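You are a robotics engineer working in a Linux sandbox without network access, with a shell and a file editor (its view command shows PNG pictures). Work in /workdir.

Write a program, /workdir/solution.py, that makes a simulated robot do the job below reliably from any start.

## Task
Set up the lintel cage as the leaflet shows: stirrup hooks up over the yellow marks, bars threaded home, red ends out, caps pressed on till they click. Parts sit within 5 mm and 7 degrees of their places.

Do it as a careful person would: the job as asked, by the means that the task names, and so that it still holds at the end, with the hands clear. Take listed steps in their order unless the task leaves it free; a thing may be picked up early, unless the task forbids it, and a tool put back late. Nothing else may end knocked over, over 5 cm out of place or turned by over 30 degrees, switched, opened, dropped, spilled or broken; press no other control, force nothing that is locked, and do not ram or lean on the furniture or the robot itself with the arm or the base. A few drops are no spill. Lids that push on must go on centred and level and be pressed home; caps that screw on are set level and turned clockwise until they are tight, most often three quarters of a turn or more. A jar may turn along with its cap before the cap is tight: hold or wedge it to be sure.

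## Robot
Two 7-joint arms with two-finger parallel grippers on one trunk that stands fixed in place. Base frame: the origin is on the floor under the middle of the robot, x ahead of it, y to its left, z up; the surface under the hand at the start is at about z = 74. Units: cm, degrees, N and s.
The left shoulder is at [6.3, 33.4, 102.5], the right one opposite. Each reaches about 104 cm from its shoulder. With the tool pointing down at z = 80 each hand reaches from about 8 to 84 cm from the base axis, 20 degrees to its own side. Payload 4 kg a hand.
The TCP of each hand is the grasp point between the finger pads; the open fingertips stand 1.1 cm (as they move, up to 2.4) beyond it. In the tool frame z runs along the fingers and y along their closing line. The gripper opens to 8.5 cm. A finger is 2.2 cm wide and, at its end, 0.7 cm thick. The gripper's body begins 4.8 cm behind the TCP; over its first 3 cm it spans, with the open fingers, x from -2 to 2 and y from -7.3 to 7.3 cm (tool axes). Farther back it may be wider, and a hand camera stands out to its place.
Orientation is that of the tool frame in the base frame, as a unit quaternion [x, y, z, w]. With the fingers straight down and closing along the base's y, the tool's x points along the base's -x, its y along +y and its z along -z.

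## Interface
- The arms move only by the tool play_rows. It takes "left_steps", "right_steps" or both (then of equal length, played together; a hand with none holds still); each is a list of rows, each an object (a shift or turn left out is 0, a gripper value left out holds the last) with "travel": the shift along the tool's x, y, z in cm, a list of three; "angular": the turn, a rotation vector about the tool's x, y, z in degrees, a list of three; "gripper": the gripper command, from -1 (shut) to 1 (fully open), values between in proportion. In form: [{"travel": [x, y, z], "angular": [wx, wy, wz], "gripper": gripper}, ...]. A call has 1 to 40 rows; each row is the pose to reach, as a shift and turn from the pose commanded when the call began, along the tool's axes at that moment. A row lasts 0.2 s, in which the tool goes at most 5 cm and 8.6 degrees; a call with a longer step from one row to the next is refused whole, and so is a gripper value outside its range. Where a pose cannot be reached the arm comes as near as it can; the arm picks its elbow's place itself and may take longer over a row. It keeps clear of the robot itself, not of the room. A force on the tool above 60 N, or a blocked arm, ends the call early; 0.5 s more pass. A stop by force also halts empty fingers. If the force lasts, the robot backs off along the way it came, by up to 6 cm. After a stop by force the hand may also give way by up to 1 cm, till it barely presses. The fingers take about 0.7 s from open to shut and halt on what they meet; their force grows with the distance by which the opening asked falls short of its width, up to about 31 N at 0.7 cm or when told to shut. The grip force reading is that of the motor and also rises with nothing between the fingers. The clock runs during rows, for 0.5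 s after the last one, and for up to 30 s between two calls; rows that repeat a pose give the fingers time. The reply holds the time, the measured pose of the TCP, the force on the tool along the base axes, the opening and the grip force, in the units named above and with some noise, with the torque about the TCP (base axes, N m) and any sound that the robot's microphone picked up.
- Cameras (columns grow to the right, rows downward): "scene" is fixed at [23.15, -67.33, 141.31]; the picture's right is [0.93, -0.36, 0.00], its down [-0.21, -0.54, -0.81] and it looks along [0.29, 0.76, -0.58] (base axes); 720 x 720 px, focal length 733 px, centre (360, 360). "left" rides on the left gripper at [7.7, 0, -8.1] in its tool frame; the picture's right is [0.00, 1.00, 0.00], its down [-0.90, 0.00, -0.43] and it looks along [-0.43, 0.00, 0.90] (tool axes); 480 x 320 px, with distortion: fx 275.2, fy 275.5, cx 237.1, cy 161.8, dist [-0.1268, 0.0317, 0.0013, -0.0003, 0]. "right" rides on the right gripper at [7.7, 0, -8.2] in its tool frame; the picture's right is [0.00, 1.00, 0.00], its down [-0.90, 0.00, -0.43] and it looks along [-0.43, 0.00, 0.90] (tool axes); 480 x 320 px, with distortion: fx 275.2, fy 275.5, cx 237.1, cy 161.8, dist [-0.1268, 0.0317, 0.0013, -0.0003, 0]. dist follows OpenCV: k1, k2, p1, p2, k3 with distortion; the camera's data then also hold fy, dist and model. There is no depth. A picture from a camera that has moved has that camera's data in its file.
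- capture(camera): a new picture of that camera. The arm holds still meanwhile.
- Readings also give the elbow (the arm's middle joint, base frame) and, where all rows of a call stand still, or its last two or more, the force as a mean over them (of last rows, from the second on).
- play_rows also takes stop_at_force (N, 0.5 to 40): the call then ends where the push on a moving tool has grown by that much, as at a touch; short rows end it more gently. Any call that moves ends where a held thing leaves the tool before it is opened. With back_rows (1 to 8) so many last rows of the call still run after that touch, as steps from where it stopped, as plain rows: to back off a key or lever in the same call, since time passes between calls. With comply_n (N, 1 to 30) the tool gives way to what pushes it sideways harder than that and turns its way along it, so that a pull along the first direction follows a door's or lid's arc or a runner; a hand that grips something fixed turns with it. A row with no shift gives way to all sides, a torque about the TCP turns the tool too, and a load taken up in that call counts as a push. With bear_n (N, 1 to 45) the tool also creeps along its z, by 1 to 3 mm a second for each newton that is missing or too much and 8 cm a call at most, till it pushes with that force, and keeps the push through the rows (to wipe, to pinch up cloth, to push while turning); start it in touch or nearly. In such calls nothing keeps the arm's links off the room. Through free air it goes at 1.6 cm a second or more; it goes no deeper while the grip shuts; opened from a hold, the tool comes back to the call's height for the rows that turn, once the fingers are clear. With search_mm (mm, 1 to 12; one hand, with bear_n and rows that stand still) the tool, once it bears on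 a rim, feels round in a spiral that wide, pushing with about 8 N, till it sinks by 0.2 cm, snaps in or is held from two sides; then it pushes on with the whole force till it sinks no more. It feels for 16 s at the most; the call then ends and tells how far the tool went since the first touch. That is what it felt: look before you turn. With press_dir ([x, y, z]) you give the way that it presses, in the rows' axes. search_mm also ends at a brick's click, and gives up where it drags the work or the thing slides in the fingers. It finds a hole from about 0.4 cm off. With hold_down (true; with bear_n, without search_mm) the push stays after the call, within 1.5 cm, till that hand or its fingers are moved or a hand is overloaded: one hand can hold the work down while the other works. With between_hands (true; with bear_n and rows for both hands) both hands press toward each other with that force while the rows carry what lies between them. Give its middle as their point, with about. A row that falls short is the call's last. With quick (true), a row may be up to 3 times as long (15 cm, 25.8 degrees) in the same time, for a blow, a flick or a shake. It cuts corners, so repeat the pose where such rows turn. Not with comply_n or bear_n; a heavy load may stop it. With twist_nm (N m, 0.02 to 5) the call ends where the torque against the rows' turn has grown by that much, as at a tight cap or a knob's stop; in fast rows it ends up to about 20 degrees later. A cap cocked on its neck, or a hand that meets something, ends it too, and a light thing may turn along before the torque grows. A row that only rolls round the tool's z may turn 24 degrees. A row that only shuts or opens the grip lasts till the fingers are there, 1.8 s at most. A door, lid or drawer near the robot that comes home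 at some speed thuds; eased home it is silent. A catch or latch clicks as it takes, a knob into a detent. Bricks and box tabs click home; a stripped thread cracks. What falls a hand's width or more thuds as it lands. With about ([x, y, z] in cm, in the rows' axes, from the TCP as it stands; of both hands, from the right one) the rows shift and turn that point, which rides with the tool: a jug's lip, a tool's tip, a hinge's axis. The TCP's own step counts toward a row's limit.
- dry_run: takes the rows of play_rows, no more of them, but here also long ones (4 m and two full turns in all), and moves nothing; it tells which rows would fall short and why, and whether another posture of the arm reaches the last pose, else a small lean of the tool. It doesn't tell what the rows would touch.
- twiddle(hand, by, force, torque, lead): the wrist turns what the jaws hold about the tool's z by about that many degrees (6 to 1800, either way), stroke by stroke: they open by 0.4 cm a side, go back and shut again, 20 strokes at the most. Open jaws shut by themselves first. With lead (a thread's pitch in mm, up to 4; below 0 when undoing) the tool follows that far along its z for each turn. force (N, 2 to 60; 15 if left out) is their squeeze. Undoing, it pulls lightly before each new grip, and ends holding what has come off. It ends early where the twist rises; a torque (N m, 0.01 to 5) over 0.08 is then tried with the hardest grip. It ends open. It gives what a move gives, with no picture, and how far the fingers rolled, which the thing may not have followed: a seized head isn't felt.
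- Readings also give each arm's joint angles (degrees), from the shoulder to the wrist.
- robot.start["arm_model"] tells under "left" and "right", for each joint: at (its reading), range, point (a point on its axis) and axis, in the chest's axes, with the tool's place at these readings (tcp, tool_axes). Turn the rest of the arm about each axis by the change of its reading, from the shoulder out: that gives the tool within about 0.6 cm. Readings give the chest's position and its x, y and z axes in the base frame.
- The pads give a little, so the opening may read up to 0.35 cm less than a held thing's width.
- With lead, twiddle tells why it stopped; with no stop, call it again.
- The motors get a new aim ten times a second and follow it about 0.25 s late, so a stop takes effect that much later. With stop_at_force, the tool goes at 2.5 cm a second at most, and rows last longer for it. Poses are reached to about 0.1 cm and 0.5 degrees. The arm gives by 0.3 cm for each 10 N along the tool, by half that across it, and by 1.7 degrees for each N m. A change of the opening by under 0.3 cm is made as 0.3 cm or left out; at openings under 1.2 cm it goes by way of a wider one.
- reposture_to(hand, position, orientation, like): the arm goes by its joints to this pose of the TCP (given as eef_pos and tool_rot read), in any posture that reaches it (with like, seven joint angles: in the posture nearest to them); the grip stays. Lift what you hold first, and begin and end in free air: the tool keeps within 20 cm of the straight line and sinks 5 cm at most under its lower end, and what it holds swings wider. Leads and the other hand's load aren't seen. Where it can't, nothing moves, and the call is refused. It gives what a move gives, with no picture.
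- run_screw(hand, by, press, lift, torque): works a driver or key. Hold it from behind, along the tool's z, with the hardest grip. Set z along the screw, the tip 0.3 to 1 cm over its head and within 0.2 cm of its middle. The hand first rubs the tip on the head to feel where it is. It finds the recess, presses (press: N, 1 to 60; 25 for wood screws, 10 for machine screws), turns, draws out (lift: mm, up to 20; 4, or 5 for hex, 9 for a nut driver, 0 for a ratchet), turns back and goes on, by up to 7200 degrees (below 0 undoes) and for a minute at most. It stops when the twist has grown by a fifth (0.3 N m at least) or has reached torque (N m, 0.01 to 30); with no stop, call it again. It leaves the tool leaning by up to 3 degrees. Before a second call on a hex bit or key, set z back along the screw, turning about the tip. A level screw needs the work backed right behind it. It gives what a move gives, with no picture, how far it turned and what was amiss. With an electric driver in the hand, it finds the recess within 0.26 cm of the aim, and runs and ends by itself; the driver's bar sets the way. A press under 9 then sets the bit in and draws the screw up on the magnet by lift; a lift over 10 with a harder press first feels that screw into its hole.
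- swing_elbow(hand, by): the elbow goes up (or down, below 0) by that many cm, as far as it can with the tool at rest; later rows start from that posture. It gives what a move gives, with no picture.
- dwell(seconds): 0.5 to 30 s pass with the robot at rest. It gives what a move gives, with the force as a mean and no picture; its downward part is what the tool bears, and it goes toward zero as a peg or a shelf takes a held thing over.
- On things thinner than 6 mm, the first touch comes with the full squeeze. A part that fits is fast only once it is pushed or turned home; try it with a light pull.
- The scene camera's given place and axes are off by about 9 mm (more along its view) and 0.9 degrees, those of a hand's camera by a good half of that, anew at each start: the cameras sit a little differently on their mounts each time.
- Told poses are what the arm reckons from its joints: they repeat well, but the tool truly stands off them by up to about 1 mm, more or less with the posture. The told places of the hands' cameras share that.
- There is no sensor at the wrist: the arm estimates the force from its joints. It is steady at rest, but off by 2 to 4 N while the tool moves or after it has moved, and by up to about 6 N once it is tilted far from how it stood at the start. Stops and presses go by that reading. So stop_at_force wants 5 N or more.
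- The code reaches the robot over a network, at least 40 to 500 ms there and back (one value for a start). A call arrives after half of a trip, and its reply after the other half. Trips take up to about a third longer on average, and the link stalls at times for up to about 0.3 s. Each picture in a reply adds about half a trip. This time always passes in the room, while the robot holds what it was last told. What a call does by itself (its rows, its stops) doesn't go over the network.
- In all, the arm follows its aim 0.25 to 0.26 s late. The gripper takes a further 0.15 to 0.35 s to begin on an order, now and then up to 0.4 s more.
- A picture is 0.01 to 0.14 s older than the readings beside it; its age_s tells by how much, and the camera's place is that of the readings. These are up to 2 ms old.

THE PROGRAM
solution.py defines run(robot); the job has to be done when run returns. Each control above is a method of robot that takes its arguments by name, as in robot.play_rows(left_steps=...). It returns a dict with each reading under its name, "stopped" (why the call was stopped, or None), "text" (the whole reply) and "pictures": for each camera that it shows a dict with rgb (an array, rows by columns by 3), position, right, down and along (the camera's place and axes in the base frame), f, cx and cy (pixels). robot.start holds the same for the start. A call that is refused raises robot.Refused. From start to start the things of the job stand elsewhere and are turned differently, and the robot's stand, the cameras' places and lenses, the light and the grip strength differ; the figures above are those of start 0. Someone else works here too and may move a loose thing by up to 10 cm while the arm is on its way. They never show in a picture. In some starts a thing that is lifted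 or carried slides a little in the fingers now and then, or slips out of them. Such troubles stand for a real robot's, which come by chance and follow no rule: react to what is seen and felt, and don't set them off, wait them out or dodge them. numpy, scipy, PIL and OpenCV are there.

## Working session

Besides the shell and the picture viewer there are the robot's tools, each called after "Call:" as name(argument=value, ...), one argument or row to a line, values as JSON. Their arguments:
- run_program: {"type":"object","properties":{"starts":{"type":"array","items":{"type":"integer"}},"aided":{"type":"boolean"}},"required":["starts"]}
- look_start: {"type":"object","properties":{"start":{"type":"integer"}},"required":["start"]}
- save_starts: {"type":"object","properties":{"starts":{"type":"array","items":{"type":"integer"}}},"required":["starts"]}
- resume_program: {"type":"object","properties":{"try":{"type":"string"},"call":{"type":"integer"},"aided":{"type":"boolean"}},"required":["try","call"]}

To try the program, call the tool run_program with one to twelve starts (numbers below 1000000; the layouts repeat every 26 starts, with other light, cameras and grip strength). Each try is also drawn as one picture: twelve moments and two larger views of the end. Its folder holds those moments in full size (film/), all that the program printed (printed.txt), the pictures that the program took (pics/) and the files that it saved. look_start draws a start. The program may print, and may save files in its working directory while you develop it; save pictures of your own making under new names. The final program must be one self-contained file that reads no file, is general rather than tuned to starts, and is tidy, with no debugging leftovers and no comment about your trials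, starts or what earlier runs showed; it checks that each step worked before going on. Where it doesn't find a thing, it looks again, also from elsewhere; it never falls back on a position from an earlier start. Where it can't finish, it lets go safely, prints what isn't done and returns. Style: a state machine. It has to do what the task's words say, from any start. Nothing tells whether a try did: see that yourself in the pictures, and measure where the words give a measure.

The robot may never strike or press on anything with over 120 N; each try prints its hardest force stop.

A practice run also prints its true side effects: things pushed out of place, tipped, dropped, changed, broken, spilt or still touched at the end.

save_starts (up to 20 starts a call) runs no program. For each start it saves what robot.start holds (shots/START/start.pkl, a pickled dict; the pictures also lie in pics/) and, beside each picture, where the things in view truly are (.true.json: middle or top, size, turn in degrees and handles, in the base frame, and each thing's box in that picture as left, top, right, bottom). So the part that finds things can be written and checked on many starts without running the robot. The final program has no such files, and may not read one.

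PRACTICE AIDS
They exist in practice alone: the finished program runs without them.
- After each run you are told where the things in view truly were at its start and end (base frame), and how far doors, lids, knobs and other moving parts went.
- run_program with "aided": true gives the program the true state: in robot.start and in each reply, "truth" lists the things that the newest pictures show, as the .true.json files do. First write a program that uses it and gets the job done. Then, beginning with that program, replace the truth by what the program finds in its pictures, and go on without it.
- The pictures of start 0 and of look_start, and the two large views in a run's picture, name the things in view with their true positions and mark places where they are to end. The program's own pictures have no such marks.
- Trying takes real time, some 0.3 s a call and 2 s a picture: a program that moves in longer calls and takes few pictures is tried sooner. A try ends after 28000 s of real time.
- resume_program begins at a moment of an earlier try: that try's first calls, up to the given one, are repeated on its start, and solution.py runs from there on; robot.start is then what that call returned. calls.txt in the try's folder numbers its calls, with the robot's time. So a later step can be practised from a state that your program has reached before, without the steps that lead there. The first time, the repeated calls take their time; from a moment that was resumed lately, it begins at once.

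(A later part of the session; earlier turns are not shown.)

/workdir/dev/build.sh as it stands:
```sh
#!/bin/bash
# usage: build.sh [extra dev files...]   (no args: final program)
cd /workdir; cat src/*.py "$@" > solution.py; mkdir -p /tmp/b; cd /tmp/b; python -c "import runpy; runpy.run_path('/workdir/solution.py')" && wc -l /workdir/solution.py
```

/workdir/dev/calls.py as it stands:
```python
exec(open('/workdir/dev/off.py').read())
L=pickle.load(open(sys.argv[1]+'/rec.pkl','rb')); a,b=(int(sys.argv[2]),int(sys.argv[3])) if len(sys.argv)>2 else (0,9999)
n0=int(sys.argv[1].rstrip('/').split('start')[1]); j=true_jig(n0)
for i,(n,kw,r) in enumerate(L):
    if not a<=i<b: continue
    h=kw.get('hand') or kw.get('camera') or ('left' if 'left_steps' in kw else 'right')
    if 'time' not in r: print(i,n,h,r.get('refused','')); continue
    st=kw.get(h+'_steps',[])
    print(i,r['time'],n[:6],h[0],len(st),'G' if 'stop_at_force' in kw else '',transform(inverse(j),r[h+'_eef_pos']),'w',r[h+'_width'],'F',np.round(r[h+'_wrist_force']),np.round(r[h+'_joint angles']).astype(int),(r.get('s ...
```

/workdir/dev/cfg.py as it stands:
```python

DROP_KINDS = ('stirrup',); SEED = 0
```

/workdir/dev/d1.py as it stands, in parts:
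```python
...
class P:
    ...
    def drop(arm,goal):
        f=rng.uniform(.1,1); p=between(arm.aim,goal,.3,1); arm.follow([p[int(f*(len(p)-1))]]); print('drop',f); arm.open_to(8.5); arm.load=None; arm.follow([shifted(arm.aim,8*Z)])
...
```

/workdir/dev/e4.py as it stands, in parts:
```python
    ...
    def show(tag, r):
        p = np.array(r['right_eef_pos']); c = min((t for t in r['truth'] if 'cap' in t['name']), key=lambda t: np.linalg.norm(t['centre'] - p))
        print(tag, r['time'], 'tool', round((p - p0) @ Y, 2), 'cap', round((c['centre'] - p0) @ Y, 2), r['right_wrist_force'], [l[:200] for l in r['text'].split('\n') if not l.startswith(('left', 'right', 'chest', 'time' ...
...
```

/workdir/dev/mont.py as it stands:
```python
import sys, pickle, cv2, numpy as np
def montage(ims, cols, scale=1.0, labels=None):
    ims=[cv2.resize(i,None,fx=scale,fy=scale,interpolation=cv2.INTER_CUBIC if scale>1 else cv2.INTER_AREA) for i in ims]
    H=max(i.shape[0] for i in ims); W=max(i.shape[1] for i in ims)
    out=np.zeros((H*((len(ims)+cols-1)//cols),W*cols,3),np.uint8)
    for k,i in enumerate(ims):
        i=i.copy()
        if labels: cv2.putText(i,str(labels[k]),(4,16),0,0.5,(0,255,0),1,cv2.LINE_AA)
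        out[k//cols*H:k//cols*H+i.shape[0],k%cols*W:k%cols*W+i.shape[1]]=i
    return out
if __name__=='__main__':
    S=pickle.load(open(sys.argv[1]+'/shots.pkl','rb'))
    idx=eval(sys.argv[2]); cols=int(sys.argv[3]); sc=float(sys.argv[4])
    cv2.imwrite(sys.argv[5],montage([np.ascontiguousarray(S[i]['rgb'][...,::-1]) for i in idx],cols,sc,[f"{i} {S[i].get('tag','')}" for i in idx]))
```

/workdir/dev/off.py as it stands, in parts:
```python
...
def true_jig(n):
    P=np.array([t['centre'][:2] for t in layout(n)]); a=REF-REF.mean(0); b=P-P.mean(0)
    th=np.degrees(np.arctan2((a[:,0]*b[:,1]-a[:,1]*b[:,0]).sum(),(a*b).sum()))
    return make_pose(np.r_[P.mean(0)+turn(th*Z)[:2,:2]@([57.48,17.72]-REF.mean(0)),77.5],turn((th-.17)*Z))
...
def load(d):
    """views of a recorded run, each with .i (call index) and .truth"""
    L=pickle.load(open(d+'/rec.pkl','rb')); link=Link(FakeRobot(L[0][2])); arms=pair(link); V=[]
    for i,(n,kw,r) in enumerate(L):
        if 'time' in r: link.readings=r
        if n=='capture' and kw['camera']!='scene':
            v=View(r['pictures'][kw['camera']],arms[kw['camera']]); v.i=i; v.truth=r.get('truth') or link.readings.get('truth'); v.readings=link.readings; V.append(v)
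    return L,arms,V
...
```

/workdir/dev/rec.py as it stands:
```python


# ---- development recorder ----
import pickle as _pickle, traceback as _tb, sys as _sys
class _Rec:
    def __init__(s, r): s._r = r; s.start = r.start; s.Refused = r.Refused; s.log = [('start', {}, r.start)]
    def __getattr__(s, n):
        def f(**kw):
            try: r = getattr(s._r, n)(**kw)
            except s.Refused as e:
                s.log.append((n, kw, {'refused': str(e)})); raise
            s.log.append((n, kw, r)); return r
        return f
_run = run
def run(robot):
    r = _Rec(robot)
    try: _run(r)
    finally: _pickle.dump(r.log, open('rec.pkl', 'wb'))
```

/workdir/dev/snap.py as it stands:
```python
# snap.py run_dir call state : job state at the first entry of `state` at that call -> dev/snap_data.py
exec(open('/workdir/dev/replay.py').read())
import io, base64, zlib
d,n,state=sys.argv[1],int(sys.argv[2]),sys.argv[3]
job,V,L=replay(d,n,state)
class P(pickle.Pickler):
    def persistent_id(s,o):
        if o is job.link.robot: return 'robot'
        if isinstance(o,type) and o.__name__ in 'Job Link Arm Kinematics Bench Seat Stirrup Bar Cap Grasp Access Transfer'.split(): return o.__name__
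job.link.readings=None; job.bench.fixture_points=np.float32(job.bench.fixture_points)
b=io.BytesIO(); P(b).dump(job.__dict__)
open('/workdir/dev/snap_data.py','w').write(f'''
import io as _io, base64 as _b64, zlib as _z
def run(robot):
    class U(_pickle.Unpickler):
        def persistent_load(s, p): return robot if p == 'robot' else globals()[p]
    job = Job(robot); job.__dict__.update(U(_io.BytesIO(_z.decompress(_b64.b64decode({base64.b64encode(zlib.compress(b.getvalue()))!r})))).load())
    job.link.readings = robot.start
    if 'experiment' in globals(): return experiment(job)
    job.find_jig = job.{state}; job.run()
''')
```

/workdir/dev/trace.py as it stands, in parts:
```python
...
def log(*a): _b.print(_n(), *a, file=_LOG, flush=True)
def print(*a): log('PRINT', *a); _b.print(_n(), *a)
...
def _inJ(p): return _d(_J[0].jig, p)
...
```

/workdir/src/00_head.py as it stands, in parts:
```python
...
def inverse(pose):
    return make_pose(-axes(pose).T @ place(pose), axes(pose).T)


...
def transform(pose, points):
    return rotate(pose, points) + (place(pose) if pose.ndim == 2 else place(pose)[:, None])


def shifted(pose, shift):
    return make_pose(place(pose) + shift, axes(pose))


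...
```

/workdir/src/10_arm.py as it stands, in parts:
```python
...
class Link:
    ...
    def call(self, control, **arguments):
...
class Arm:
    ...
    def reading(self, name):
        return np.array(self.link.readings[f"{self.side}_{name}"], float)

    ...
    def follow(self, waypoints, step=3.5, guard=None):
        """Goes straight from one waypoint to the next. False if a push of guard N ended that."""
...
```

Call:
run_program(
  starts=[1,3,4,8,9,11],
  aided=true,
)

```text
start 1: the program ran to its end; ended at 337 s after 151 calls; force stops 0; side effects: none; picture: runs/021_start1/film.png
truly, at the start (base frame, cm): lintel stirrup middle [44.6, 37.9, 80.3], turned -92.0 degrees; lintel stirrup middle [44.5, 32.9, 80.3], turned -92.0 degrees; lintel stirrup middle [44.3, 27.9, 80.3], turned -92.0 degrees; lintel stirrup middle [44.1, 22.9, 80.3], turned -92.0 degrees; lintel stirrup middle [43.9, 17.9, 80.3], turned -92.0 degrees; red-ended bar middle [39.0, -10.9, 76.1], turned 178.0 degrees; red-ended bar middle [42.8, -11.0, 76.1], turned -2.0 degrees; red-ended bar middle [46.8, -11.1, 76.1], turned -2.0 degrees; red-ended bar middle [51.0, -11.3, 76.1], turned 178.0 degrees; mushroom cap middle [69.1, -4.9, 76.4], turned 174.0 degrees; mushroom cap middle [68.9, -12.7, 76.4], turned 174.0 degrees; mushroom cap middle [68.6, -20.5, 76.4], turned 174.0 degrees; mushroom cap middle [68.3, -28.3, 76.4], turned 174.0 degrees
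truly, at the end (base frame, cm): lintel stirrup middle [51.7, 45.0, 76.3], turned -31.0 degrees; lintel stirrup middle [44.5, 32.9, 80.3], turned -92.0 degrees; lintel stirrup middle [44.3, 27.9, 80.3], turned -92.0 degrees; lintel stirrup middle [44.1, 22.9, 80.3], turned -92.0 degrees; lintel stirrup middle [43.9, 17.9, 80.3], turned -92.0 degrees; red-ended bar middle [39.0, -10.9, 76.1], turned 178.0 degrees; red-ended bar middle [42.8, -11.0, 76.1], turned -2.0 degrees; red-ended bar middle [46.8, -11.1, 76.1], turned -2.0 degrees; red-ended bar middle [51.0, -11.3, 76.1], turned 178.0 degrees; mushroom cap middle [69.1, -4.9, 76.4], turned 174.0 degrees; mushroom cap middle [68.9, -12.7, 76.4], turned 174.0 degrees; mushroom cap middle [68.6, -20.5, 76.4], turned 174.0 degrees; mushroom cap middle [68.3, -28.3, 76.4], turned 174.0 degrees
71 seat_stirrup: the held thing left the tool (test)
109 lay_down: the stirrup does not come to rest
114 lay_down: the stirrup does not come to rest
119 lay_down: the stirrup does not come to rest
124 lay_down: the stirrup does not come to rest
129 lay_down: the stirrup does not come to rest
134 lay_down: the stirrup does not come to rest
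139 lay_down: the stirrup does not come to rest
144 lay_down: the stirrup does not come to rest
151 Not done: stirrup 5, stirrup 4, stirrup 3, stirrup 2, stirrup 1, lower far bar, lower near bar, lower far cap, lower near cap, upper far bar, upper near bar, upper far cap, upper near cap

start 3: the program ran to its end; ended at 287 s after 122 calls; force stops 0; side effects: none; picture: runs/021_start3/film.png
truly, at the start (base frame, cm): lintel stirrup middle [40.0, 30.7, 80.3], turned -90.0 degrees; lintel stirrup middle [40.0, 25.7, 80.3], turned -90.0 degrees; lintel stirrup middle [40.0, 20.7, 80.3], turned -90.0 degrees; lintel stirrup middle [40.0, 15.7, 80.3], turned -90.0 degrees; lintel stirrup middle [39.9, 10.7, 80.3], turned -90.0 degrees; red-ended bar middle [35.9, -18.1, 76.1], turned 180.0 degrees; red-ended bar middle [39.8, -18.1, 76.1], turned 0.0 degrees; red-ended bar middle [43.8, -18.2, 76.1], turned 0.0 degrees; red-ended bar middle [47.9, -18.2, 76.1], turned 180.0 degrees; mushroom cap middle [65.9, -11.2, 76.4], turned 176.0 degrees; mushroom cap middle [65.9, -19.0, 76.4], turned 176.0 degrees; mushroom cap middle [65.8, -26.8, 76.4], turned 176.0 degrees; mushroom cap middle [65.8, -34.6, 76.4], turned 176.0 degrees
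truly, at the end (base frame, cm): lintel stirrup middle [57.7, 29.6, 84.2], turned -90.0 degrees; lintel stirrup middle [40.0, 25.7, 80.3], turned -90.0 degrees; lintel stirrup middle [40.0, 20.7, 80.3], turned -90.0 degrees; lintel stirrup middle [40.0, 15.7, 80.3], turned -90.0 degrees; lintel stirrup middle [39.9, 10.7, 80.3], turned -90.0 degrees; red-ended bar middle [35.9, -18.1, 76.1], turned 180.0 degrees; red-ended bar middle [39.8, -18.1, 76.1], turned 0.0 degrees; red-ended bar middle [43.8, -18.2, 76.1], turned 0.0 degrees; red-ended bar middle [47.9, -18.2, 76.1], turned 180.0 degrees; mushroom cap middle [65.9, -11.2, 76.4], turned 176.0 degrees; mushroom cap middle [65.9, -19.0, 76.4], turned 176.0 degrees; mushroom cap middle [65.8, -26.8, 76.4], turned 176.0 degrees; mushroom cap middle [65.8, -34.6, 76.4], turned 176.0 degrees
73 seat_stirrup: the held thing left the tool (test)
101 lay_down: the robot refused reposture_to: it found no way there; nothing moved
103 lay_down: the robot refused reposture_to: it found no way there; nothing moved
105 lay_down: the robot refused reposture_to: it found no way there; nothing moved
107 lay_down: the robot refused reposture_to: it found no way there; nothing moved
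109 lay_down: the robot refused reposture_to: it found no way there; nothing moved
111 lay_down: the robot refused reposture_to: it found no way there; nothing moved
113 lay_down: the robot refused reposture_to: it found no way there; nothing moved
115 lay_down: the robot refused reposture_to: it found no way there; nothing moved
122 Not done: stirrup 5, stirrup 4, stirrup 3, stirrup 2, stirrup 1, lower far bar, lower near bar, lower far cap, lower near cap, upper far bar, upper near bar, upper far cap, upper near cap

start 4: the program ran to its end; ended at 2492 s after 855 calls; force stops 0; side effects: none; picture: runs/021_start4/film.png
truly, at the start (base frame, cm): lintel stirrup middle [41.9, 28.5, 80.3], turned -90.0 degrees; lintel stirrup middle [42.0, 23.5, 80.3], turned -90.0 degrees; lintel stirrup middle [42.0, 18.5, 80.3], turned -90.0 degrees; lintel stirrup middle [42.0, 13.5, 80.3], turned -90.0 degrees; lintel stirrup middle [42.0, 8.5, 80.3], turned -90.0 degrees; red-ended bar middle [38.2, -20.4, 76.1], turned -180.0 degrees; red-ended bar middle [42.0, -20.4, 76.1], turned 0.0 degrees; red-ended bar middle [46.0, -20.4, 76.1], turned 0.0 degrees; red-ended bar middle [50.2, -20.4, 76.1], turned -180.0 degrees; mushroom cap middle [68.1, -13.3, 76.4], turned 176.0 degrees; mushroom cap middle [68.1, -21.1, 76.4], turned 176.0 degrees; mushroom cap middle [68.2, -28.9, 76.4], turned 176.0 degrees; mushroom cap middle [68.2, -36.7, 76.4], turned 176.0 degrees
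truly, at the end (base frame, cm): lintel stirrup middle [59.7, 26.5, 83.4], turned -90.0 degrees; lintel stirrup middle [59.4, 21.0, 83.0], turned 90.0 degrees; lintel stirrup middle [59.5, 15.5, 83.0], turned -90.0 degrees; lintel stirrup middle [72.1, -1.0, 74.5], turned 102.0 degrees; lintel stirrup middle [42.0, 8.5, 80.3], turned -90.0 degrees; red-ended bar middle [38.2, -20.4, 76.1], turned -180.0 degrees; red-ended bar middle [42.0, -20.4, 76.1], turned 0.0 degrees; red-ended bar middle [46.0, -20.4, 76.1], turned 0.0 degrees; red-ended bar middle [50.2, -20.4, 76.1], turned -180.0 degrees; mushroom cap middle [68.1, -13.3, 76.4], turned 176.0 degrees; mushroom cap middle [68.1, -21.1, 76.4], turned 176.0 degrees; mushroom cap middle [68.2, -28.9, 76.4], turned 176.0 degrees; mushroom cap middle [68.2, -36.7, 76.4], turned 176.0 degrees
77 seat_stirrup: the held thing left the tool (test)
103 seat_stirrup: the held thing left the tool (test)
188 seat_stirrup: the held thing left the tool (test)
235 seat_stirrup: the held thing left the tool (test)
328 pick: the stirrup is no longer where it was
357 pick: the stirrup is no longer where it was
450 pick: the stirrup is no longer where it was
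485 pick: the stirrup is no longer where it was
519 pick: the stirrup is no longer where it was
551 pick: the stirrup is no longer where it was
643 pick: the stirrup is no longer where it was
676 pick: the stirrup is no longer where it was
768 pick: the stirrup is no longer where it was
855 Not done: stirrup 2, stirrup 1, lower far bar, lower near bar, lower far cap, lower near cap, upper far bar, upper near bar, upper far cap, upper near cap

start 8: the program ran to its end; ended at 451 s after 208 calls; force stops 0; side effects: lintel link2 on the floor; picture: runs/021_start8/film.png
truly, at the start (base frame, cm): lintel stirrup middle [45.7, 40.9, 80.3], turned -94.0 degrees; lintel stirrup middle [45.3, 35.9, 80.3], turned -94.0 degrees; lintel stirrup middle [45.0, 30.9, 80.3], turned -94.0 degrees; lintel stirrup middle [44.6, 25.9, 80.3], turned -94.0 degrees; lintel stirrup middle [44.2, 20.9, 80.3], turned -94.0 degrees; red-ended bar middle [38.1, -7.6, 76.1], turned 176.0 degrees; red-ended bar middle [41.9, -7.9, 76.1], turned -4.0 degrees; red-ended bar middle [45.9, -8.2, 76.1], turned -4.0 degrees; red-ended bar middle [50.0, -8.5, 76.1], turned 176.0 degrees; mushroom cap middle [68.4, -2.9, 76.4], turned 171.0 degrees; mushroom cap middle [67.8, -10.6, 76.4], turned 171.0 degrees; mushroom cap middle [67.2, -18.4, 76.4], turned 171.0 degrees; mushroom cap middle [66.6, -26.2, 76.4], turned 171.0 degrees
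truly, at the end (base frame, cm): lintel stirrup middle [63.1, 37.7, 83.0], turned -94.0 degrees; lintel stirrup middle [56.4, 56.3, 74.5], turned 86.0 degrees; lintel stirrup middle [44.6, 25.9, 80.3], turned -94.0 degrees; lintel stirrup middle [44.2, 20.9, 80.3], turned -94.0 degrees; red-ended bar middle [38.1, -7.6, 76.1], turned 176.0 degrees; red-ended bar middle [41.9, -7.9, 76.1], turned -4.0 degrees; red-ended bar middle [45.9, -8.2, 76.1], turned -4.0 degrees; red-ended bar middle [50.0, -8.5, 76.1], turned 176.0 degrees; mushroom cap middle [68.4, -2.9, 76.4], turned 171.0 degrees; mushroom cap middle [67.8, -10.6, 76.4], turned 171.0 degrees; mushroom cap middle [67.2, -18.4, 76.4], turned 171.0 degrees; mushroom cap middle [66.6, -26.2, 76.4], turned 171.0 degrees
72 seat_stirrup: the held thing left the tool (test)
152 seat_stirrup: the held thing left the tool (test)
185 lay_down: the stirrup does not show where the fingers should hold it
189 lay_down: the stirrup does not show where the fingers should hold it
191 lay_down: the stirrup does not show where the fingers should hold it
193 lay_down: the stirrup does not show where the fingers should hold it
195 lay_down: the stirrup does not show where the fingers should hold it
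197 lay_down: the stirrup does not show where the fingers should hold it
199 lay_down: the stirrup does not show where the fingers should hold it
201 lay_down: the stirrup does not show where the fingers should hold it
208 Not done: stirrup 4, stirrup 3, stirrup 2, stirrup 1, lower far bar, lower near bar, lower far cap, lower near cap, upper far bar, upper near bar, upper far cap, upper near cap

start 9: the program ran to its end; ended at 862 s after 406 calls; force stops 0; side effects: none; picture: runs/021_start9/film.png
truly, at the start (base frame, cm): lintel stirrup middle [46.5, 38.4, 80.3], turned -94.0 degrees; lintel stirrup middle [46.2, 33.4, 80.3], turned -94.0 degrees; lintel stirrup middle [45.8, 28.4, 80.3], turned -94.0 degrees; lintel stirrup middle [45.5, 23.4, 80.3], turned -94.0 degrees; lintel stirrup middle [45.1, 18.4, 80.3], turned -94.0 degrees; red-ended bar middle [39.2, -10.1, 76.1], turned 176.0 degrees; red-ended bar middle [43.0, -10.4, 76.1], turned -4.0 degrees; red-ended bar middle [47.0, -10.7, 76.1], turned -4.0 degrees; red-ended bar middle [51.1, -11.0, 76.1], turned 176.0 degrees; mushroom cap middle [69.5, -5.2, 76.4], turned 172.0 degrees; mushroom cap middle [69.0, -13.0, 76.4], turned 172.0 degrees; mushroom cap middle [68.4, -20.8, 76.4], turned 172.0 degrees; mushroom cap middle [67.9, -28.5, 76.4], turned 172.0 degrees
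truly, at the end (base frame, cm): lintel stirrup middle [63.9, 35.3, 83.0], turned -94.0 degrees; lintel stirrup middle [63.2, 24.4, 83.0], turned -94.0 degrees; lintel stirrup middle [63.4, 29.7, 83.0], turned 86.0 degrees; lintel stirrup middle [45.9, 33.3, 80.3], turned -94.0 degrees; lintel stirrup middle [45.0, 18.4, 80.3], turned -94.0 degrees; red-ended bar middle [39.2, -10.1, 76.1], turned 176.0 degrees; red-ended bar middle [43.0, -10.4, 76.1], turned -4.0 degrees; red-ended bar middle [47.0, -10.7, 76.1], turned -4.0 degrees; red-ended bar middle [51.1, -11.0, 76.1], turned 176.0 degrees; mushroom cap middle [69.5, -5.2, 76.4], turned 172.0 degrees; mushroom cap middle [69.0, -13.0, 76.4], turned 172.0 degrees; mushroom cap middle [68.4, -20.8, 76.4], turned 172.0 degrees; mushroom cap middle [67.9, -28.5, 76.4], turned 172.0 degrees
69 seat_stirrup: the held thing left the tool (test)
115 seat_stirrup: the held thing left the tool (test)
162 lay_down: the held thing left the tool (test)
237 seat_stirrup: the held thing left the tool (test)
271 lay_down: the stirrup does not come to rest
282 lay_down: the stirrup does not come to rest
287 lay_down: the stirrup does not come to rest
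300 lay_down: the stirrup does not come to rest
313 lay_down: the stirrup does not come to rest
321 lay_down: the stirrup does not show where the fingers should hold it
332 lay_down: the stirrup does not come to rest
343 lay_down: stopped in row 2 (left hand): the held thing left the tool
406 Not done: stirrup 2, stirrup 1, lower far bar, lower near bar, lower far cap, lower near cap, upper far bar, upper near bar, upper far cap, upper near cap

start 11: the program ran to its end; ended at 715 s after 349 calls; force stops 0; side effects: none; picture: runs/021_start11/film.png
truly, at the start (base frame, cm): lintel stirrup middle [55.3, 31.2, 80.3], turned -96.0 degrees; lintel stirrup middle [54.8, 26.2, 80.3], turned -96.0 degrees; lintel stirrup middle [54.3, 21.2, 80.3], turned -96.0 degrees; lintel stirrup middle [53.8, 16.2, 80.3], turned -96.0 degrees; lintel stirrup middle [53.4, 11.3, 80.3], turned -96.0 degrees; red-ended bar middle [46.7, -17.1, 76.1], turned 174.0 degrees; red-ended bar middle [50.5, -17.5, 76.1], turned -6.0 degrees; red-ended bar middle [54.4, -17.9, 76.1], turned -6.0 degrees; red-ended bar middle [58.6, -18.3, 76.1], turned 174.0 degrees; mushroom cap middle [77.1, -13.0, 76.4], turned 170.0 degrees; mushroom cap middle [76.4, -20.8, 76.4], turned 170.0 degrees; mushroom cap middle [75.6, -28.5, 76.4], turned 170.0 degrees; mushroom cap middle [74.8, -36.3, 76.4], turned 170.0 degrees
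truly, at the end (base frame, cm): lintel stirrup middle [72.7, 27.7, 83.0], turned -96.0 degrees; lintel stirrup middle [71.9, 22.1, 83.0], turned 85.0 degrees; lintel stirrup middle [71.6, 16.8, 83.0], turned -96.0 degrees; lintel stirrup middle [70.9, 11.2, 83.0], turned 85.0 degrees; lintel stirrup middle [70.5, 5.8, 83.0], turned -95.0 degrees; red-ended bar middle [46.7, -17.1, 76.1], turned 174.0 degrees; red-ended bar middle [50.5, -17.5, 76.1], turned -6.0 degrees; red-ended bar middle [54.4, -17.9, 76.1], turned -6.0 degrees; red-ended bar middle [58.6, -18.3, 76.1], turned 174.0 degrees; mushroom cap middle [77.1, -13.0, 76.4], turned 170.0 degrees; mushroom cap middle [76.4, -20.8, 76.4], turned 170.0 degrees; mushroom cap middle [75.6, -28.5, 76.4], turned 170.0 degrees; mushroom cap middle [74.8, -36.3, 76.4], turned 170.0 degrees
74 seat_stirrup: the held thing left the tool (test)
116 seat_stirrup: the left hand fell short by 10.4 cm
150 seat_stirrup: the held thing left the tool (test)
202 seat_stirrup: the held thing left the tool (test)
253 seat_stirrup: the held thing left the tool (test)
334 seat_stirrup: the held thing left the tool (test)
349 Not done: lower far bar, lower near bar, lower far cap, lower near cap, upper far bar, upper near bar, upper far cap, upper near cap
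```

```bash
cd /workdir
for s in 1 3 8; do echo "--- $s"; awk '$1>=70' runs/021_start$s/log.txt | grep -v "locate stirrup.*err.* [0-9]$" | head -24 | cut -c1-250; done
```

```text
--- 1
70   !  thud F [-0.3 -1.1 -1.3]
71 DROPPED stirrup [-17.51  12.83  30.24   1.8    0.67   0.08]
71 PRINT seat_stirrup: the held thing left the tool (test)
71 == recover stirrup 5 t 182.3 cpu 16
73 == survey stirrup 5 t 185.3 cpu 16
89 search stirrup 1 1 views 6
89   locate stirrup [0.74] [-15.17  22.47  -3.17  87.69   2.05   1.95] moved [ 0.   -0.01  0.    0.22 -0.02  0.14] err [ 0.11  0.1  -0.15] 88
89   transfer 10 1 cpu 0.0 None
89   transfer 7610 2 cpu 1.0 (array([3.75, 0.25, 0.76, 2.8 , 2.8 ]), array([4.2 , 2.09, 2.5 ]), array([-0.  , -0.04, -1.  ]), array([-0.04, -1.  ,  0.  ]))
89 == pick stirrup 5 t 222.5 cpu 23
93   locate stirrup [0.84] [-15.34  22.34  -2.9   88.17   2.59   1.77] moved [-0.17  0.26  0.13  0.49  0.23 -0.44] err [-0.06 -0.03  0.11] 88
96 == lay_down stirrup 5 t 248.1 cpu 24
101   load [0.41, 0.42, 0.4, 0.39, 0.41, 0.41, 0.28, 0.39, 0.28] change [-0.01 -0.15 -0.24  5.78  0.13  1.18] err [-0.2   1.01 -0.11] 2
106   load [0.43, 0.43, 0.43, 0.41, 0.41, 0.41, 0.32, 0.34, 0.29] change [ 0.    0.24 -0.13 -0.59 -0.15 -0.23] err [-0.23  1.16 -0.28] 4
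108   ! stopped in row 6 (left hand): the force on the tool changed  None F [ 0.7 -0.8  0.9]
109 PRINT lay_down: the stirrup does not come to rest
109 == recover stirrup 5 t 273.2 cpu 25
109 == lay_down stirrup 5 t 273.2 cpu 25
111   load [0.44, 0.44, 0.44, 0.44, 0.45, 0.45, 0.44, 0.23, 0.36] change [ 0.01 -0.13 -0.03 -0.08 -0.1   0.29] err [-0.19  1.09 -0.35] 3
113   ! stopped in row 7 (left hand): the force on the tool changed  None F [0.9 0.  1. ]
114 PRINT lay_down: the stirrup does not come to rest
114 == recover stirrup 5 t 280.0 cpu 25
114 == lay_down stirrup 5 t 280.0 cpu 25
116   load [0.46, 0.45, 0.39, 0.41, 0.41, 0.45, 0.4, 0.34, 0.34] change [-0.    0.07 -0.06  1.22 -0.25 -0.22] err [-0.23  1.16 -0.41] 3
--- 3
70 == seat_stirrup stirrup 5 t 180.7 cpu 16
73 DROPPED stirrup [ 0.01 10.98 12.03 -0.13  0.    0.08]
73 PRINT seat_stirrup: the held thing left the tool (test)
73 == recover stirrup 5 t 186.7 cpu 17
75 == survey stirrup 5 t 189.5 cpu 17
90 search stirrup 1 1 views 6
90   locate stirrup [0.82] [  0.17  11.81   6.66 -13.38  56.95  -7.49] moved [-0.   -0.    0.   -0.01  0.   -0.  ] err [ 0.03 -0.08 -0.  ] 58
90   transfer 10 1 cpu 0.0 None
90   transfer 7610 2 cpu 10.0 (array([4.47, 1.18, 1.25, 2.8 , 2.8 ]), array([ 0.35, -1.96,  6.37]), array([-0.13,  0.58, -0.8 ]), array([-0.46, -0.76, -0.45]))
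90 == pick stirrup 5 t 225.1 cpu 33
94   locate stirrup [0.93] [  0.11  11.83   6.64 -13.55  56.44  -7.81] moved [-0.02  0.03 -0.06  0.05 -0.47 -0.4 ] err [-0.03 -0.05 -0.03] 58
97 == lay_down stirrup 5 t 259.1 cpu 33
101 PRINT lay_down: the robot refused reposture_to: it found no way there; nothing moved
101 == recover stirrup 5 t 262.7 cpu 33
101 == lay_down stirrup 5 t 262.7 cpu 33
103 PRINT lay_down: the robot refused reposture_to: it found no way there; nothing moved
103 == recover stirrup 5 t 262.7 cpu 33
103 == lay_down stirrup 5 t 262.7 cpu 33
105 PRINT lay_down: the robot refused reposture_to: it found no way there; nothing moved
105 == recover stirrup 5 t 262.7 cpu 33
105 == lay_down stirrup 5 t 262.7 cpu 33
107 PRINT lay_down: the robot refused reposture_to: it found no way there; nothing moved
107 == recover stirrup 5 t 262.7 cpu 33
107 == lay_down stirrup 5 t 262.7 cpu 33
--- 8
72 DROPPED stirrup [-0.   10.98 11.97 -0.12  0.2   0.1 ]
72 PRINT seat_stirrup: the held thing left the tool (test)
72 == recover stirrup 5 t 162.9 cpu 16
74 == survey stirrup 5 t 165.6 cpu 16
87 search stirrup 1 1 views 6
87   locate stirrup [0.84] [ 0.29 10.16  6.59 16.51 54.05  8.19] moved [-0.  0.  0. -0. -0. -0.] err [-0.09  0.07  0.01] 56
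87   transfer 10 1 cpu 0.0 None
87   transfer 7610 2 cpu 13.0 (array([3.86, 0.18, 2.05, 2.8 , 2.8 ]), array([-0.18,  0.97,  6.73]), array([-0.1 , -0.08, -0.99]), array([ 0.66, -0.44, -0.61]))
87 == pick stirrup 5 t 189.3 cpu 35
89   locate stirrup [0.9] [ 0.28 10.1   6.56 16.47 53.81  7.52] moved [-0.   -0.07 -0.01  0.23 -0.34 -0.55] err [-0.1   0.   -0.01] 56
92 == lay_down stirrup 5 t 220.8 cpu 35
100   load [0.83] change [-0.05 -0.07  0.07 -0.42  0.31  0.25] err [-0.06 -0.05 -0.04] 1
102   let go [-17.36  12.98   2.77  -0.06  -0.46  -0.49] F [ 1.49 -1.19  5.8 ] err [-0.07 -0.05  0.01] 0
104 == survey stirrup 5 t 240.4 cpu 35
120 search stirrup 1 1 views 6
120   transfer 10 1 cpu 0.0 (array([0.  , 0.21, 0.21, 2.8 , 2.8 ]), array([0.7 , 0.05, 6.29]), array([-0.01,  0.  , -1.  ]), array([-0.,  0., -1.]))
120 == pick stirrup 5 t 271.9 cpu 41
126 == seat_stirrup stirrup 5 t 291.2 cpu 41
133   load [0.87] change [ 0.32 -0.12 -0.12 -0.53 -3.95  0.04] err [-0.1   0.02 -0.12] 4
136   load [0.85] change [ 0.01 -0.    0.02  0.02 -0.16 -0.07] err [-0.08  0.03 -0.04] 1
138   let go [ 0.08 11.05  5.48  0.23 -0.46 -0.06] F [0.08 0.21 0.1 ] err [-0.03 -0.02 -0.09] 0
140 == verify stirrup 5 t 311.4 cpu 42
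142   transfer 10 1 cpu 0.2 (array([0.  , 0.72, 0.21, 2.8 , 2.8 ]), array([0.7 , 0.05, 6.29]), array([ 0.  ,  0.03, -1.  ]), array([-0.,  0., -1.]))
142 == pick stirrup 4 t 311.4 cpu 43
```

```bash
cd /workdir && awk '$1>=142' runs/021_start8/log.txt | head -22 | cut -c1-250;  python dev/calls.py runs/021_start8 146 210 | cut -c1-150 | grep -v capture
```

```text
142   locate stirrup [0.7] [-0.02 11.02  5.48 -0.4   0.86  0.05] moved [-0.11 -0.04  0.   -0.64  1.31  0.11] err [-0.13 -0.06  0.01] 1
142   transfer 10 1 cpu 0.2 (array([0.  , 0.72, 0.21, 2.8 , 2.8 ]), array([0.7 , 0.05, 6.29]), array([ 0.  ,  0.03, -1.  ]), array([-0.,  0., -1.]))
142 == pick stirrup 4 t 311.4 cpu 43
146   locate stirrup [0.79] [-17.54   7.89   2.75   1.29  -0.11   0.23] moved [-0.06 -0.04 -0.01 -0.51 -0.11  0.67] err [-0.05 -0.01 -0.02] 1
149 == seat_stirrup stirrup 4 t 330.8 cpu 43
152 DROPPED stirrup [-10.62   4.58  11.88   0.87   0.12 -72.1 ]
152 PRINT seat_stirrup: the held thing left the tool (test)
152 == recover stirrup 4 t 337.1 cpu 43
154 == survey stirrup 4 t 339.8 cpu 43
171   locate stirrup [0.8] [-17.49  -2.04   2.77   2.09   0.54  -0.51] moved [ 0.03  0.04  0.06 -0.2  -0.05 -0.01] err [-0.07  0.08  0.  ] 1
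171   locate stirrup [0.82] [-17.49  -7.07   2.71   2.2    0.72  -0.55] moved [-0.    0.05 -0.01  0.51 -0.01  0.61] err [-0.06  0.08 -0.06] 1
171   locate stirrup [0.79] [-17.49   2.86   2.78   1.15   0.05  -0.24] moved [ 0.03 -0.1  -0.03 -1.2   0.18 -0.14] err [-0.09 -0.02  0.01] 1
171 search stirrup 1 1 views 6
171   locate stirrup [0.8] [ -5.22   3.25   0.4  -48.65  86.91 -92.05] moved [-0.    0.    0.   -0.01 -0.01 -0.01] err [-0.12  0.   -0.07] 86
171   transfer 10 1 cpu 0.0 None
171   transfer 7610 4 cpu 6.6 None
171   transfer 7610 16 cpu 7.3 (array([3.42, 1.37, 0.  , 2.8 , 2.8 ]), array([ 1.5 , -1.94, -5.2 ]), array([ 0.08, -0.02, -1.  ]), array([-0.,  0., -1.]))
171 == pick stirrup 4 t 372.3 cpu 63
173   locate stirrup [0.8] [ -5.18   3.22   0.5  -48.92  86.9  -92.67] moved [ 0.01 -0.1   0.06  0.08  0.26 -0.56] err [-0.08 -0.03  0.03] 86
176 == lay_down stirrup 4 t 403.7 cpu 64
178   !  thud F [0.2 0.4 0. ]
185 PRINT lay_down: the stirrup does not show where the fingers should hold it
147 326.3 play_r l 1  [-16.83   7.71  14.1 ] w 2.81 F [1. 0. 1.] [  35   27   52  108  -23   56 -145]  
148 329.3 play_r l 11 G [-16.89   7.85   9.05] w 2.81 F [0. 1. 1.] [  31   32   48  112  -29   49 -141]  
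149 330.8 play_r l 1  [-16.9    7.85   9.07] w 0.59 F [0. 1. 1.] [  31   31   48  112  -29   48 -140]  
150 333.0 play_r l 5  [-16.92   7.82  18.11] w 0.59 F [ 2. -0. -1.] [  37   23   55  104  -20   62 -148]  
151 335.7 play_r l 10  [-10.47   3.93  18.15] w 1.4 F [ 0. -0. -1.] [ 24  27  33  92 -15  65 -89]  
152 337.1 play_r l 1  [-10.46   3.91  18.2 ] w 0.0 F [0. 0. 0.] [ 25  27  33  92 -15  65 -89]  
153 338.4 play_r l 1  [-10.46   3.9   18.2 ] w 2.81 F [0. 0. 0.] [ 25  27  33  92 -15  65 -89]  
154 339.8 play_r l 3  [-10.52   3.79  23.19] w 2.81 F [ 1. -0.  0.] [ 25  24  34  87 -13  73 -91]  
155 343.5 play_r r 14  [-16.13 -49.95  31.97] w 8.5 F [ 2.  1. -1.] [  26    9   12   88   -2   83 -105]  
156 349.2 play_r l 24  [-17.99  -3.82  21.05] w 2.81 F [ 0. -1.  1.] [ 23  13   1 104  14  61  44]  
157 351.6 play_r l 8  [-20.52  -6.39  20.3 ] w 2.81 F [ 1. -1.  0.] [ 22  11 -10 110  21  58  90]  
158 353.3 play_r l 1  [-20.53  -6.35  20.35] w 8.46 F [ 1. -1.  0.] [ 22  11 -10 110  21  58  90]  
160 356.5 play_r l 10  [-6.99 -5.1  20.43] w 8.46 F [ 0. -1.  1.] [20 35  5 72  5 82 48]  
161 357.7 dwell r 0  [-16.12 -49.93  31.98] w 8.5 F [ 0. -2. -1.] [  26    9   12   88   -2   83 -105]  
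162 358.7 play_r l 1  [-7.05 -5.   20.51] w 8.46 F [ 0. -1.  1.] [20 34  5 72  5 81 48]  
164 361.1 play_r l 6  [-14.45   7.03  22.46] w 8.46 F [ 1. -0.  1.] [-20  14   1 105 -30  60  96]  
166 364.3 play_r l 10  [-8.87 16.07 19.53] w 8.46 F [0. 0. 2.] [-22  35  13  81 -36  80  42]  
168 369.0 play_r l 17  [-20.49  14.65  20.3 ] w 8.46 F [ 0. -1.  1.] [  7  15  43 109 -29  64 -74]  
170 372.3 play_r l 10  [-24.14   7.13  18.84] w 8.46 F [-0. -0.  0.] [  23    2   49  127  -30   49 -150]  
172 397.2 play_r l 20  [-10.99   4.67   6.89] w 8.46 F [ 1. -1. -0.] [ 15  32  21 107 -19  40 -39]  
174 399.4 play_r l 1  [-11.     4.68   6.92] w 2.85 F [ 1. -1. -0.] [ 14  32  21 107 -19  40 -39]  
175 402.2 play_r l 10 G [-10.61   4.62   2.03] w 2.85 F [-0. -1.  1.] [ 12  38  17 108 -22  33 -35]  
176 403.7 play_r l 1  [-10.6    4.64   2.05] w 0.59 F [-0. -1.  1.] [ 12  38  17 108 -22  33 -35]  
177 405.8 play_r l 6  [-10.61   4.65  12.56] w 0.59 F [ 1. -1. -1.] [ 16  27  22 102 -16  50 -41]  
178 410.8 play_r l 21  [-2.71 30.57 12.49] w 0.59 F [0. 0. 0.] [-28  48 -10  61   8  72 114]  thud
179 412.9 play_r l 3  [-2.59 30.58  3.67] w 0.59 F [-0. -1.  0.] [-28  54 -10  66   9  61 112]  
180 414.1 dwell r 0  [-16.12 -49.93  31.98] w 8.5 F [-2. -1. -1.] [  26    9   12   88   -2   83 -105]  
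181 416.0 play_r l 1  [-2.9  30.5   3.47] w 0.59 F [-0.  0.  1.] [-28  54 -10  67   9  60 112]  
182 419.8 repost r 0  [-18.74  11.52  28.51] w 8.5 F [ 2.  2. -1.] [  85   56   58   40  -36   59 -152]  
183 421.5 play_r r 5  [-18.78  11.5   14.23] w 8.5 F [2. 1. 0.] [  88   62   52   57  -40   38 -147]  
186 424.1 dwell r 0  [-18.73  11.46  14.22] w 8.5 F [3. 1. 0.] [  88   62   52   57  -40   39 -147]  
187 425.1 play_r l 1  [-2.89 30.63  3.52] w 0.59 F [-1. -0. -0.] [-28  54 -10  67   9  60 112]  
202 438.0 play_r l 15 G [-2.82 30.62 -1.1 ] w 0.59 F [-1. -1.  2.] [-28  57 -10  68  10  55 112] stopped in row 13 (left hand): the force on the to 
203 439.3 play_r l 1  [-2.81 30.61 -1.11] w 2.81 F [-0. -0.  0.] [-28  57 -10  68  10  55 112]  
204 440.7 play_r l 3  [-2.84 30.63  3.88] w 2.81 F [ 1. -2.  0.] [-28  53 -10  67   9  61 112]  
205 444.3 play_r l 14  [-16.15  32.14  31.98] w 2.81 F [ 1. -1. -0.] [-26  26  11  63  -5  91  36]  
206 445.5 dwell r 0  [-18.73  11.46  14.22] w 8.5 F [ 2. -0. -1.] [  88   62   52   57  -40   39 -147]  
207 446.5 play_r l 1  [-15.98  32.1   32.06] w 2.81 F [ 0. -1.  0.] [-26  27  11  62  -5  91  36]  
208 451.2 play_r r 20  [-16.08 -49.93  32.14] w 8.5 F [ 1. -2.  0.] [ 63  13  60  88 -12  86 -93]  
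```

View /workdir/runs/021_start8/film.png

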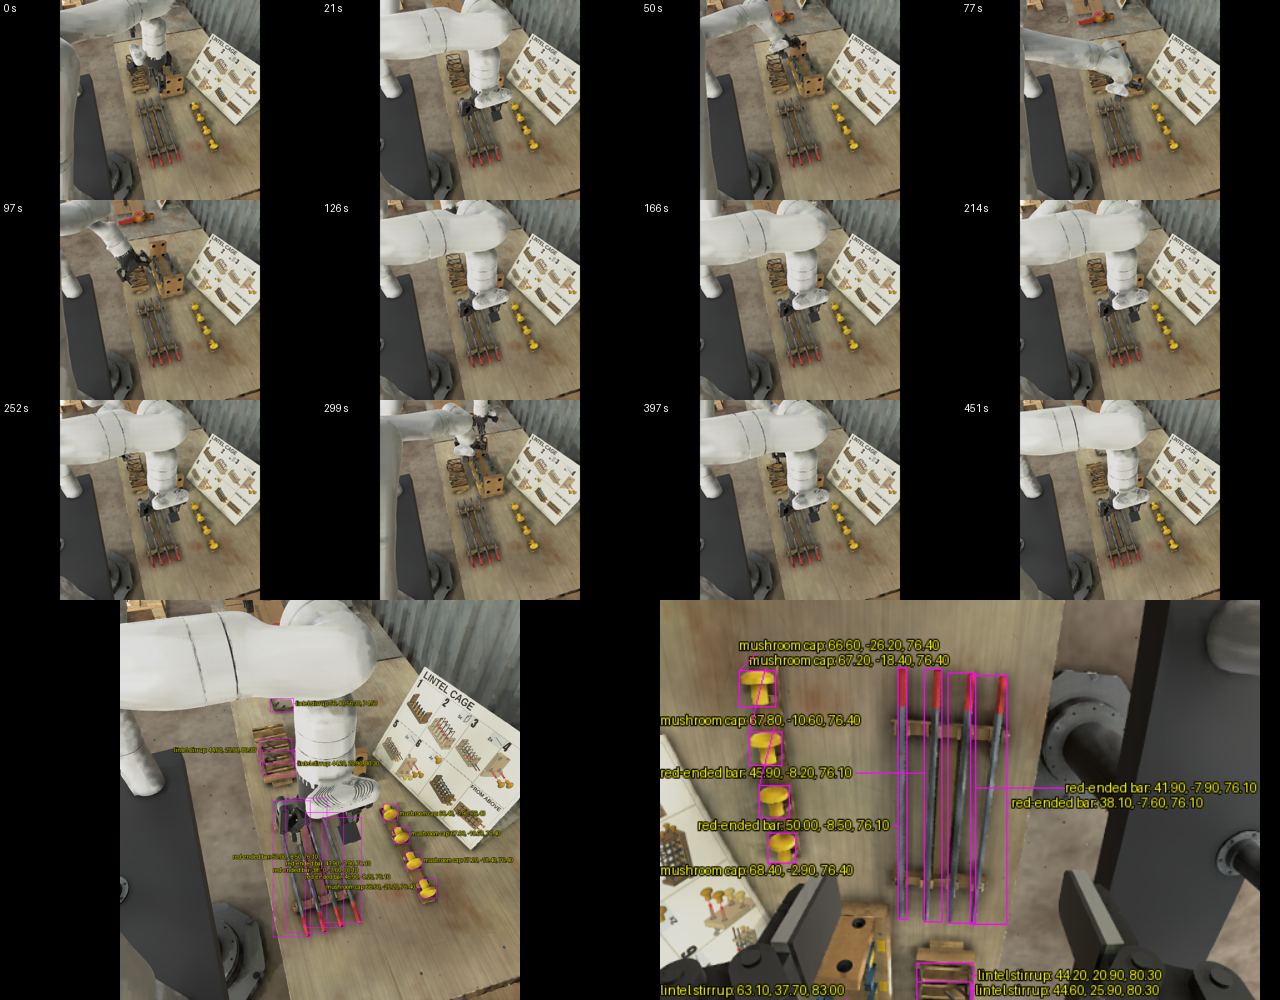

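```bash
cd /workdir && cat > dev/show.py <<'E'
# show.py run_dir call... : montage of those captures -> v/s.png, with the truth of loose parts
exec(open('/workdir/dev/off.py').read())
d=sys.argv[1]; L=pickle.load(open(d+'/rec.pkl','rb')); j=true_jig(int(d.rstrip('/').split('start')[1])); ims=[]
for i in map(int,sys.argv[2:]):
    n,kw,r=L[i]
    if n!='capture': print(i,n); continue
    ims.append(np.ascontiguousarray(np.uint8(r['pictures'][kw['camera']]['rgb'])[...,::-1])); cv2.putText(ims[-1],str(i),(5,20),0,.6,(0,255,255),2)
    print(i,[(t['name'][-7:],transform(inverse(j),t['centre']).round(1).tolist(),t['tilt']) for t in r.get('truth',[]) if 'stirrup' in t['name'] and t['tilt']>3])
while len(ims)%2 and len(ims)>1: ims.append(0*ims[0])
cv2.imwrite('/workdir/v/s.png',np.vstack([np.hstack(ims[k:k+2]) for k in range(0,len(ims),2)]))
E
python dev/show.py runs/021_start8 173 184 185 189; python dev/calls.py runs/021_start1 92 108 | cut -c1-150
```

```text
173 [('stirrup', [-5.2, 3.3, 0.5], 86)]
184 [('stirrup', [-7.5, 29.0, -0.7], 116), ('stirrup', [-7.1, -32.2, -77.0], 88)]
185 [('stirrup', [-7.5, 29.0, -0.7], 116), ('stirrup', [-7.1, -32.2, -77.0], 88)]
189 [('stirrup', [-7.5, 29.1, -0.6], 116), ('stirrup', [-7.1, -32.2, -77.0], 88)]
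92 240.8 play_r l 1  [-10.85  20.52   4.03] w 8.52 F [-0. -2.  0.] [-51  55 -61  97  52  61  62]  
93 capture left 
94 243.7 play_r l 1  [-10.86  20.53   4.01] w 2.84 F [ 0. -2.  1.] [-51  55 -61  97  52  61  62]  
95 246.6 play_r l 10 G [-10.99  20.21  -0.78] w 2.84 F [ 0. -0. -0.] [-48  59 -57  99  57  56  58]  
96 248.1 play_r l 1  [-11.02  20.2   -0.78] w 0.6 F [1. 0. 1.] [-48  59 -57  99  57  56  58]  
97 249.7 play_r l 3  [-11.01  20.19   5.25] w 0.6 F [ 0.  0. -1.] [-50  54 -62  97  51  63  62]  
98 253.1 play_r l 12  [-13.29  15.04   9.78] w 0.6 F [ 1.  0. -0.] [-70 104 -83  70  11  90 101]  
99 257.1 play_r r 14  [-25.13  -6.29  19.71] w 8.52 F [0. 0. 0.] [  56   25    8  105  -61   27 -141]  
100 capture right 
101 capture left 
102 261.5 play_r l 8  [-13.34  14.99  36.52] w 0.6 F [ 1.  1. -1.] [-70  82 -96  72  -6  89  82]  
103 264.2 repost l 0  [-13.26  15.32  36.47] w 0.6 F [ 0. -2. -1.] [-66  66 -60  72 -36 101 107]  
104 266.7 play_r l 8  [-13.27  15.29   9.76] w 0.6 F [ 0. -1. -0.] [-62  91 -50  66 -20  98 126]  
105 capture right 
106 capture left 
107 269.6 play_r l 1  [-13.2   15.13   9.86] w 0.6 F [ 0. -0. -1.] [-62  90 -50  67 -20  96 126]  
```

View /workdir/v/s.png

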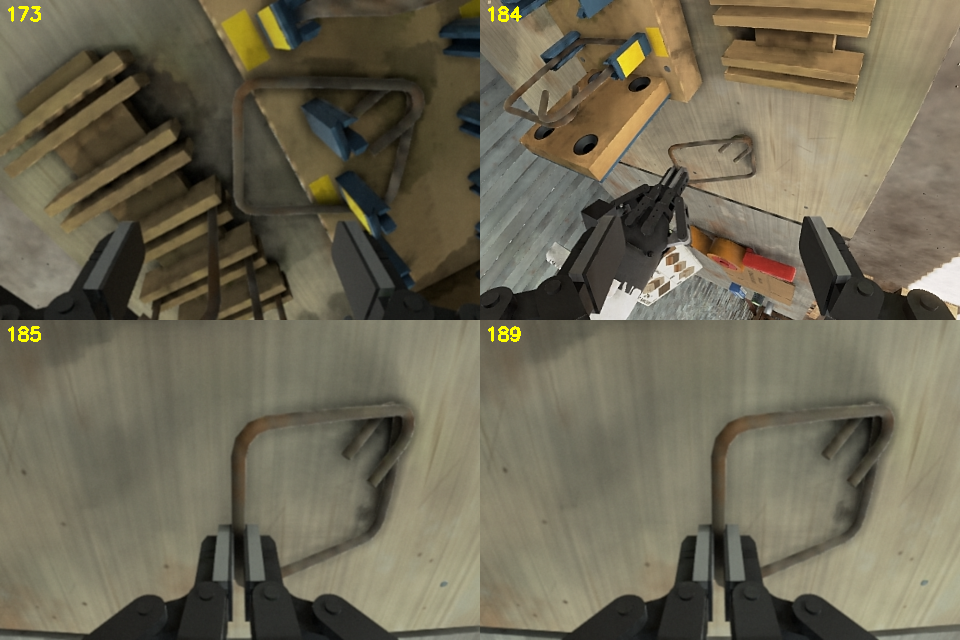

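```bash
cd /workdir && python dev/snap.py runs/021_start8 176 lay_down && cat > dev/x1.py <<'E'

def rep(job, tag, cam='left'):
    R = job.link.call('capture', camera=cam)
    log(tag, job.link.readings['time'], 'tcp', _inJ(job.arm.pose)[:3], job.arm.opening, job.arm.force, job.arm.reading('torque'),
        [(transform(inverse(job.jig), t['centre']), t['tilt']) for t in R['truth'] if 'stirrup' in t['name']])
def experiment(job):
    arm, seat = job.arm, job.seat
    rep(job, 'start')
    for k in range(4):
        arm.follow([shifted(arm.aim, 4 * Z)]); rep(job, 'up')
    for k in range(10):
        job.link.call('dwell', seconds=2 if k < 6 else 10); rep(job, 'wait')
E
dev/build.sh dev/trace.py dev/snap_data.py dev/x1.py dev/rec.py
```

```text
1829 /workdir/solution.py
```

Call:
resume_program(
  try="021_start8",
  call=176,
  aided=true,
)

```text
start 8: the program ran to its end; ended at 474 s after 29 calls; force stops 0; side effects: lintel link1 is still touched; picture: runs/022_start8/film.png
truly, at the start (base frame, cm): lintel stirrup middle [45.7, 40.9, 80.3], turned -94.0 degrees; lintel stirrup middle [45.3, 35.9, 80.3], turned -94.0 degrees; lintel stirrup middle [45.0, 30.9, 80.3], turned -94.0 degrees; lintel stirrup middle [44.6, 25.9, 80.3], turned -94.0 degrees; lintel stirrup middle [44.2, 20.9, 80.3], turned -94.0 degrees; red-ended bar middle [38.1, -7.6, 76.1], turned 176.0 degrees; red-ended bar middle [41.9, -7.9, 76.1], turned -4.0 degrees; red-ended bar middle [45.9, -8.2, 76.1], turned -4.0 degrees; red-ended bar middle [50.0, -8.5, 76.1], turned 176.0 degrees; mushroom cap middle [68.4, -2.9, 76.4], turned 171.0 degrees; mushroom cap middle [67.8, -10.6, 76.4], turned 171.0 degrees; mushroom cap middle [67.2, -18.4, 76.4],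 turned 171.0 degrees; mushroom cap middle [66.6, -26.2, 76.4], turned 171.0 degrees
truly, at the end (base frame, cm): lintel stirrup middle [63.1, 37.7, 83.0], turned -94.0 degrees; lintel stirrup middle [56.4, 30.7, 90.7], turned -33.0 degrees; lintel stirrup middle [45.0, 30.9, 80.3], turned -94.0 degrees; lintel stirrup middle [44.6, 25.9, 80.3], turned -94.0 degrees; lintel stirrup middle [44.2, 20.9, 80.3], turned -94.0 degrees; red-ended bar middle [38.1, -7.6, 76.1], turned 176.0 degrees; red-ended bar middle [41.9, -7.9, 76.1], turned -4.0 degrees; red-ended bar middle [45.9, -8.2, 76.1], turned -4.0 degrees; red-ended bar middle [50.0, -8.5, 76.1], turned 176.0 degrees; mushroom cap middle [68.4, -2.9, 76.4], turned 171.0 degrees; mushroom cap middle [67.8, -10.6, 76.4], turned 171.0 degrees; mushroom cap middle [67.2, -18.4, 76.4], turned 171.0 degrees; mushroom cap middle [66.6, -26.2, 76.4], turned 171.0 degrees
```

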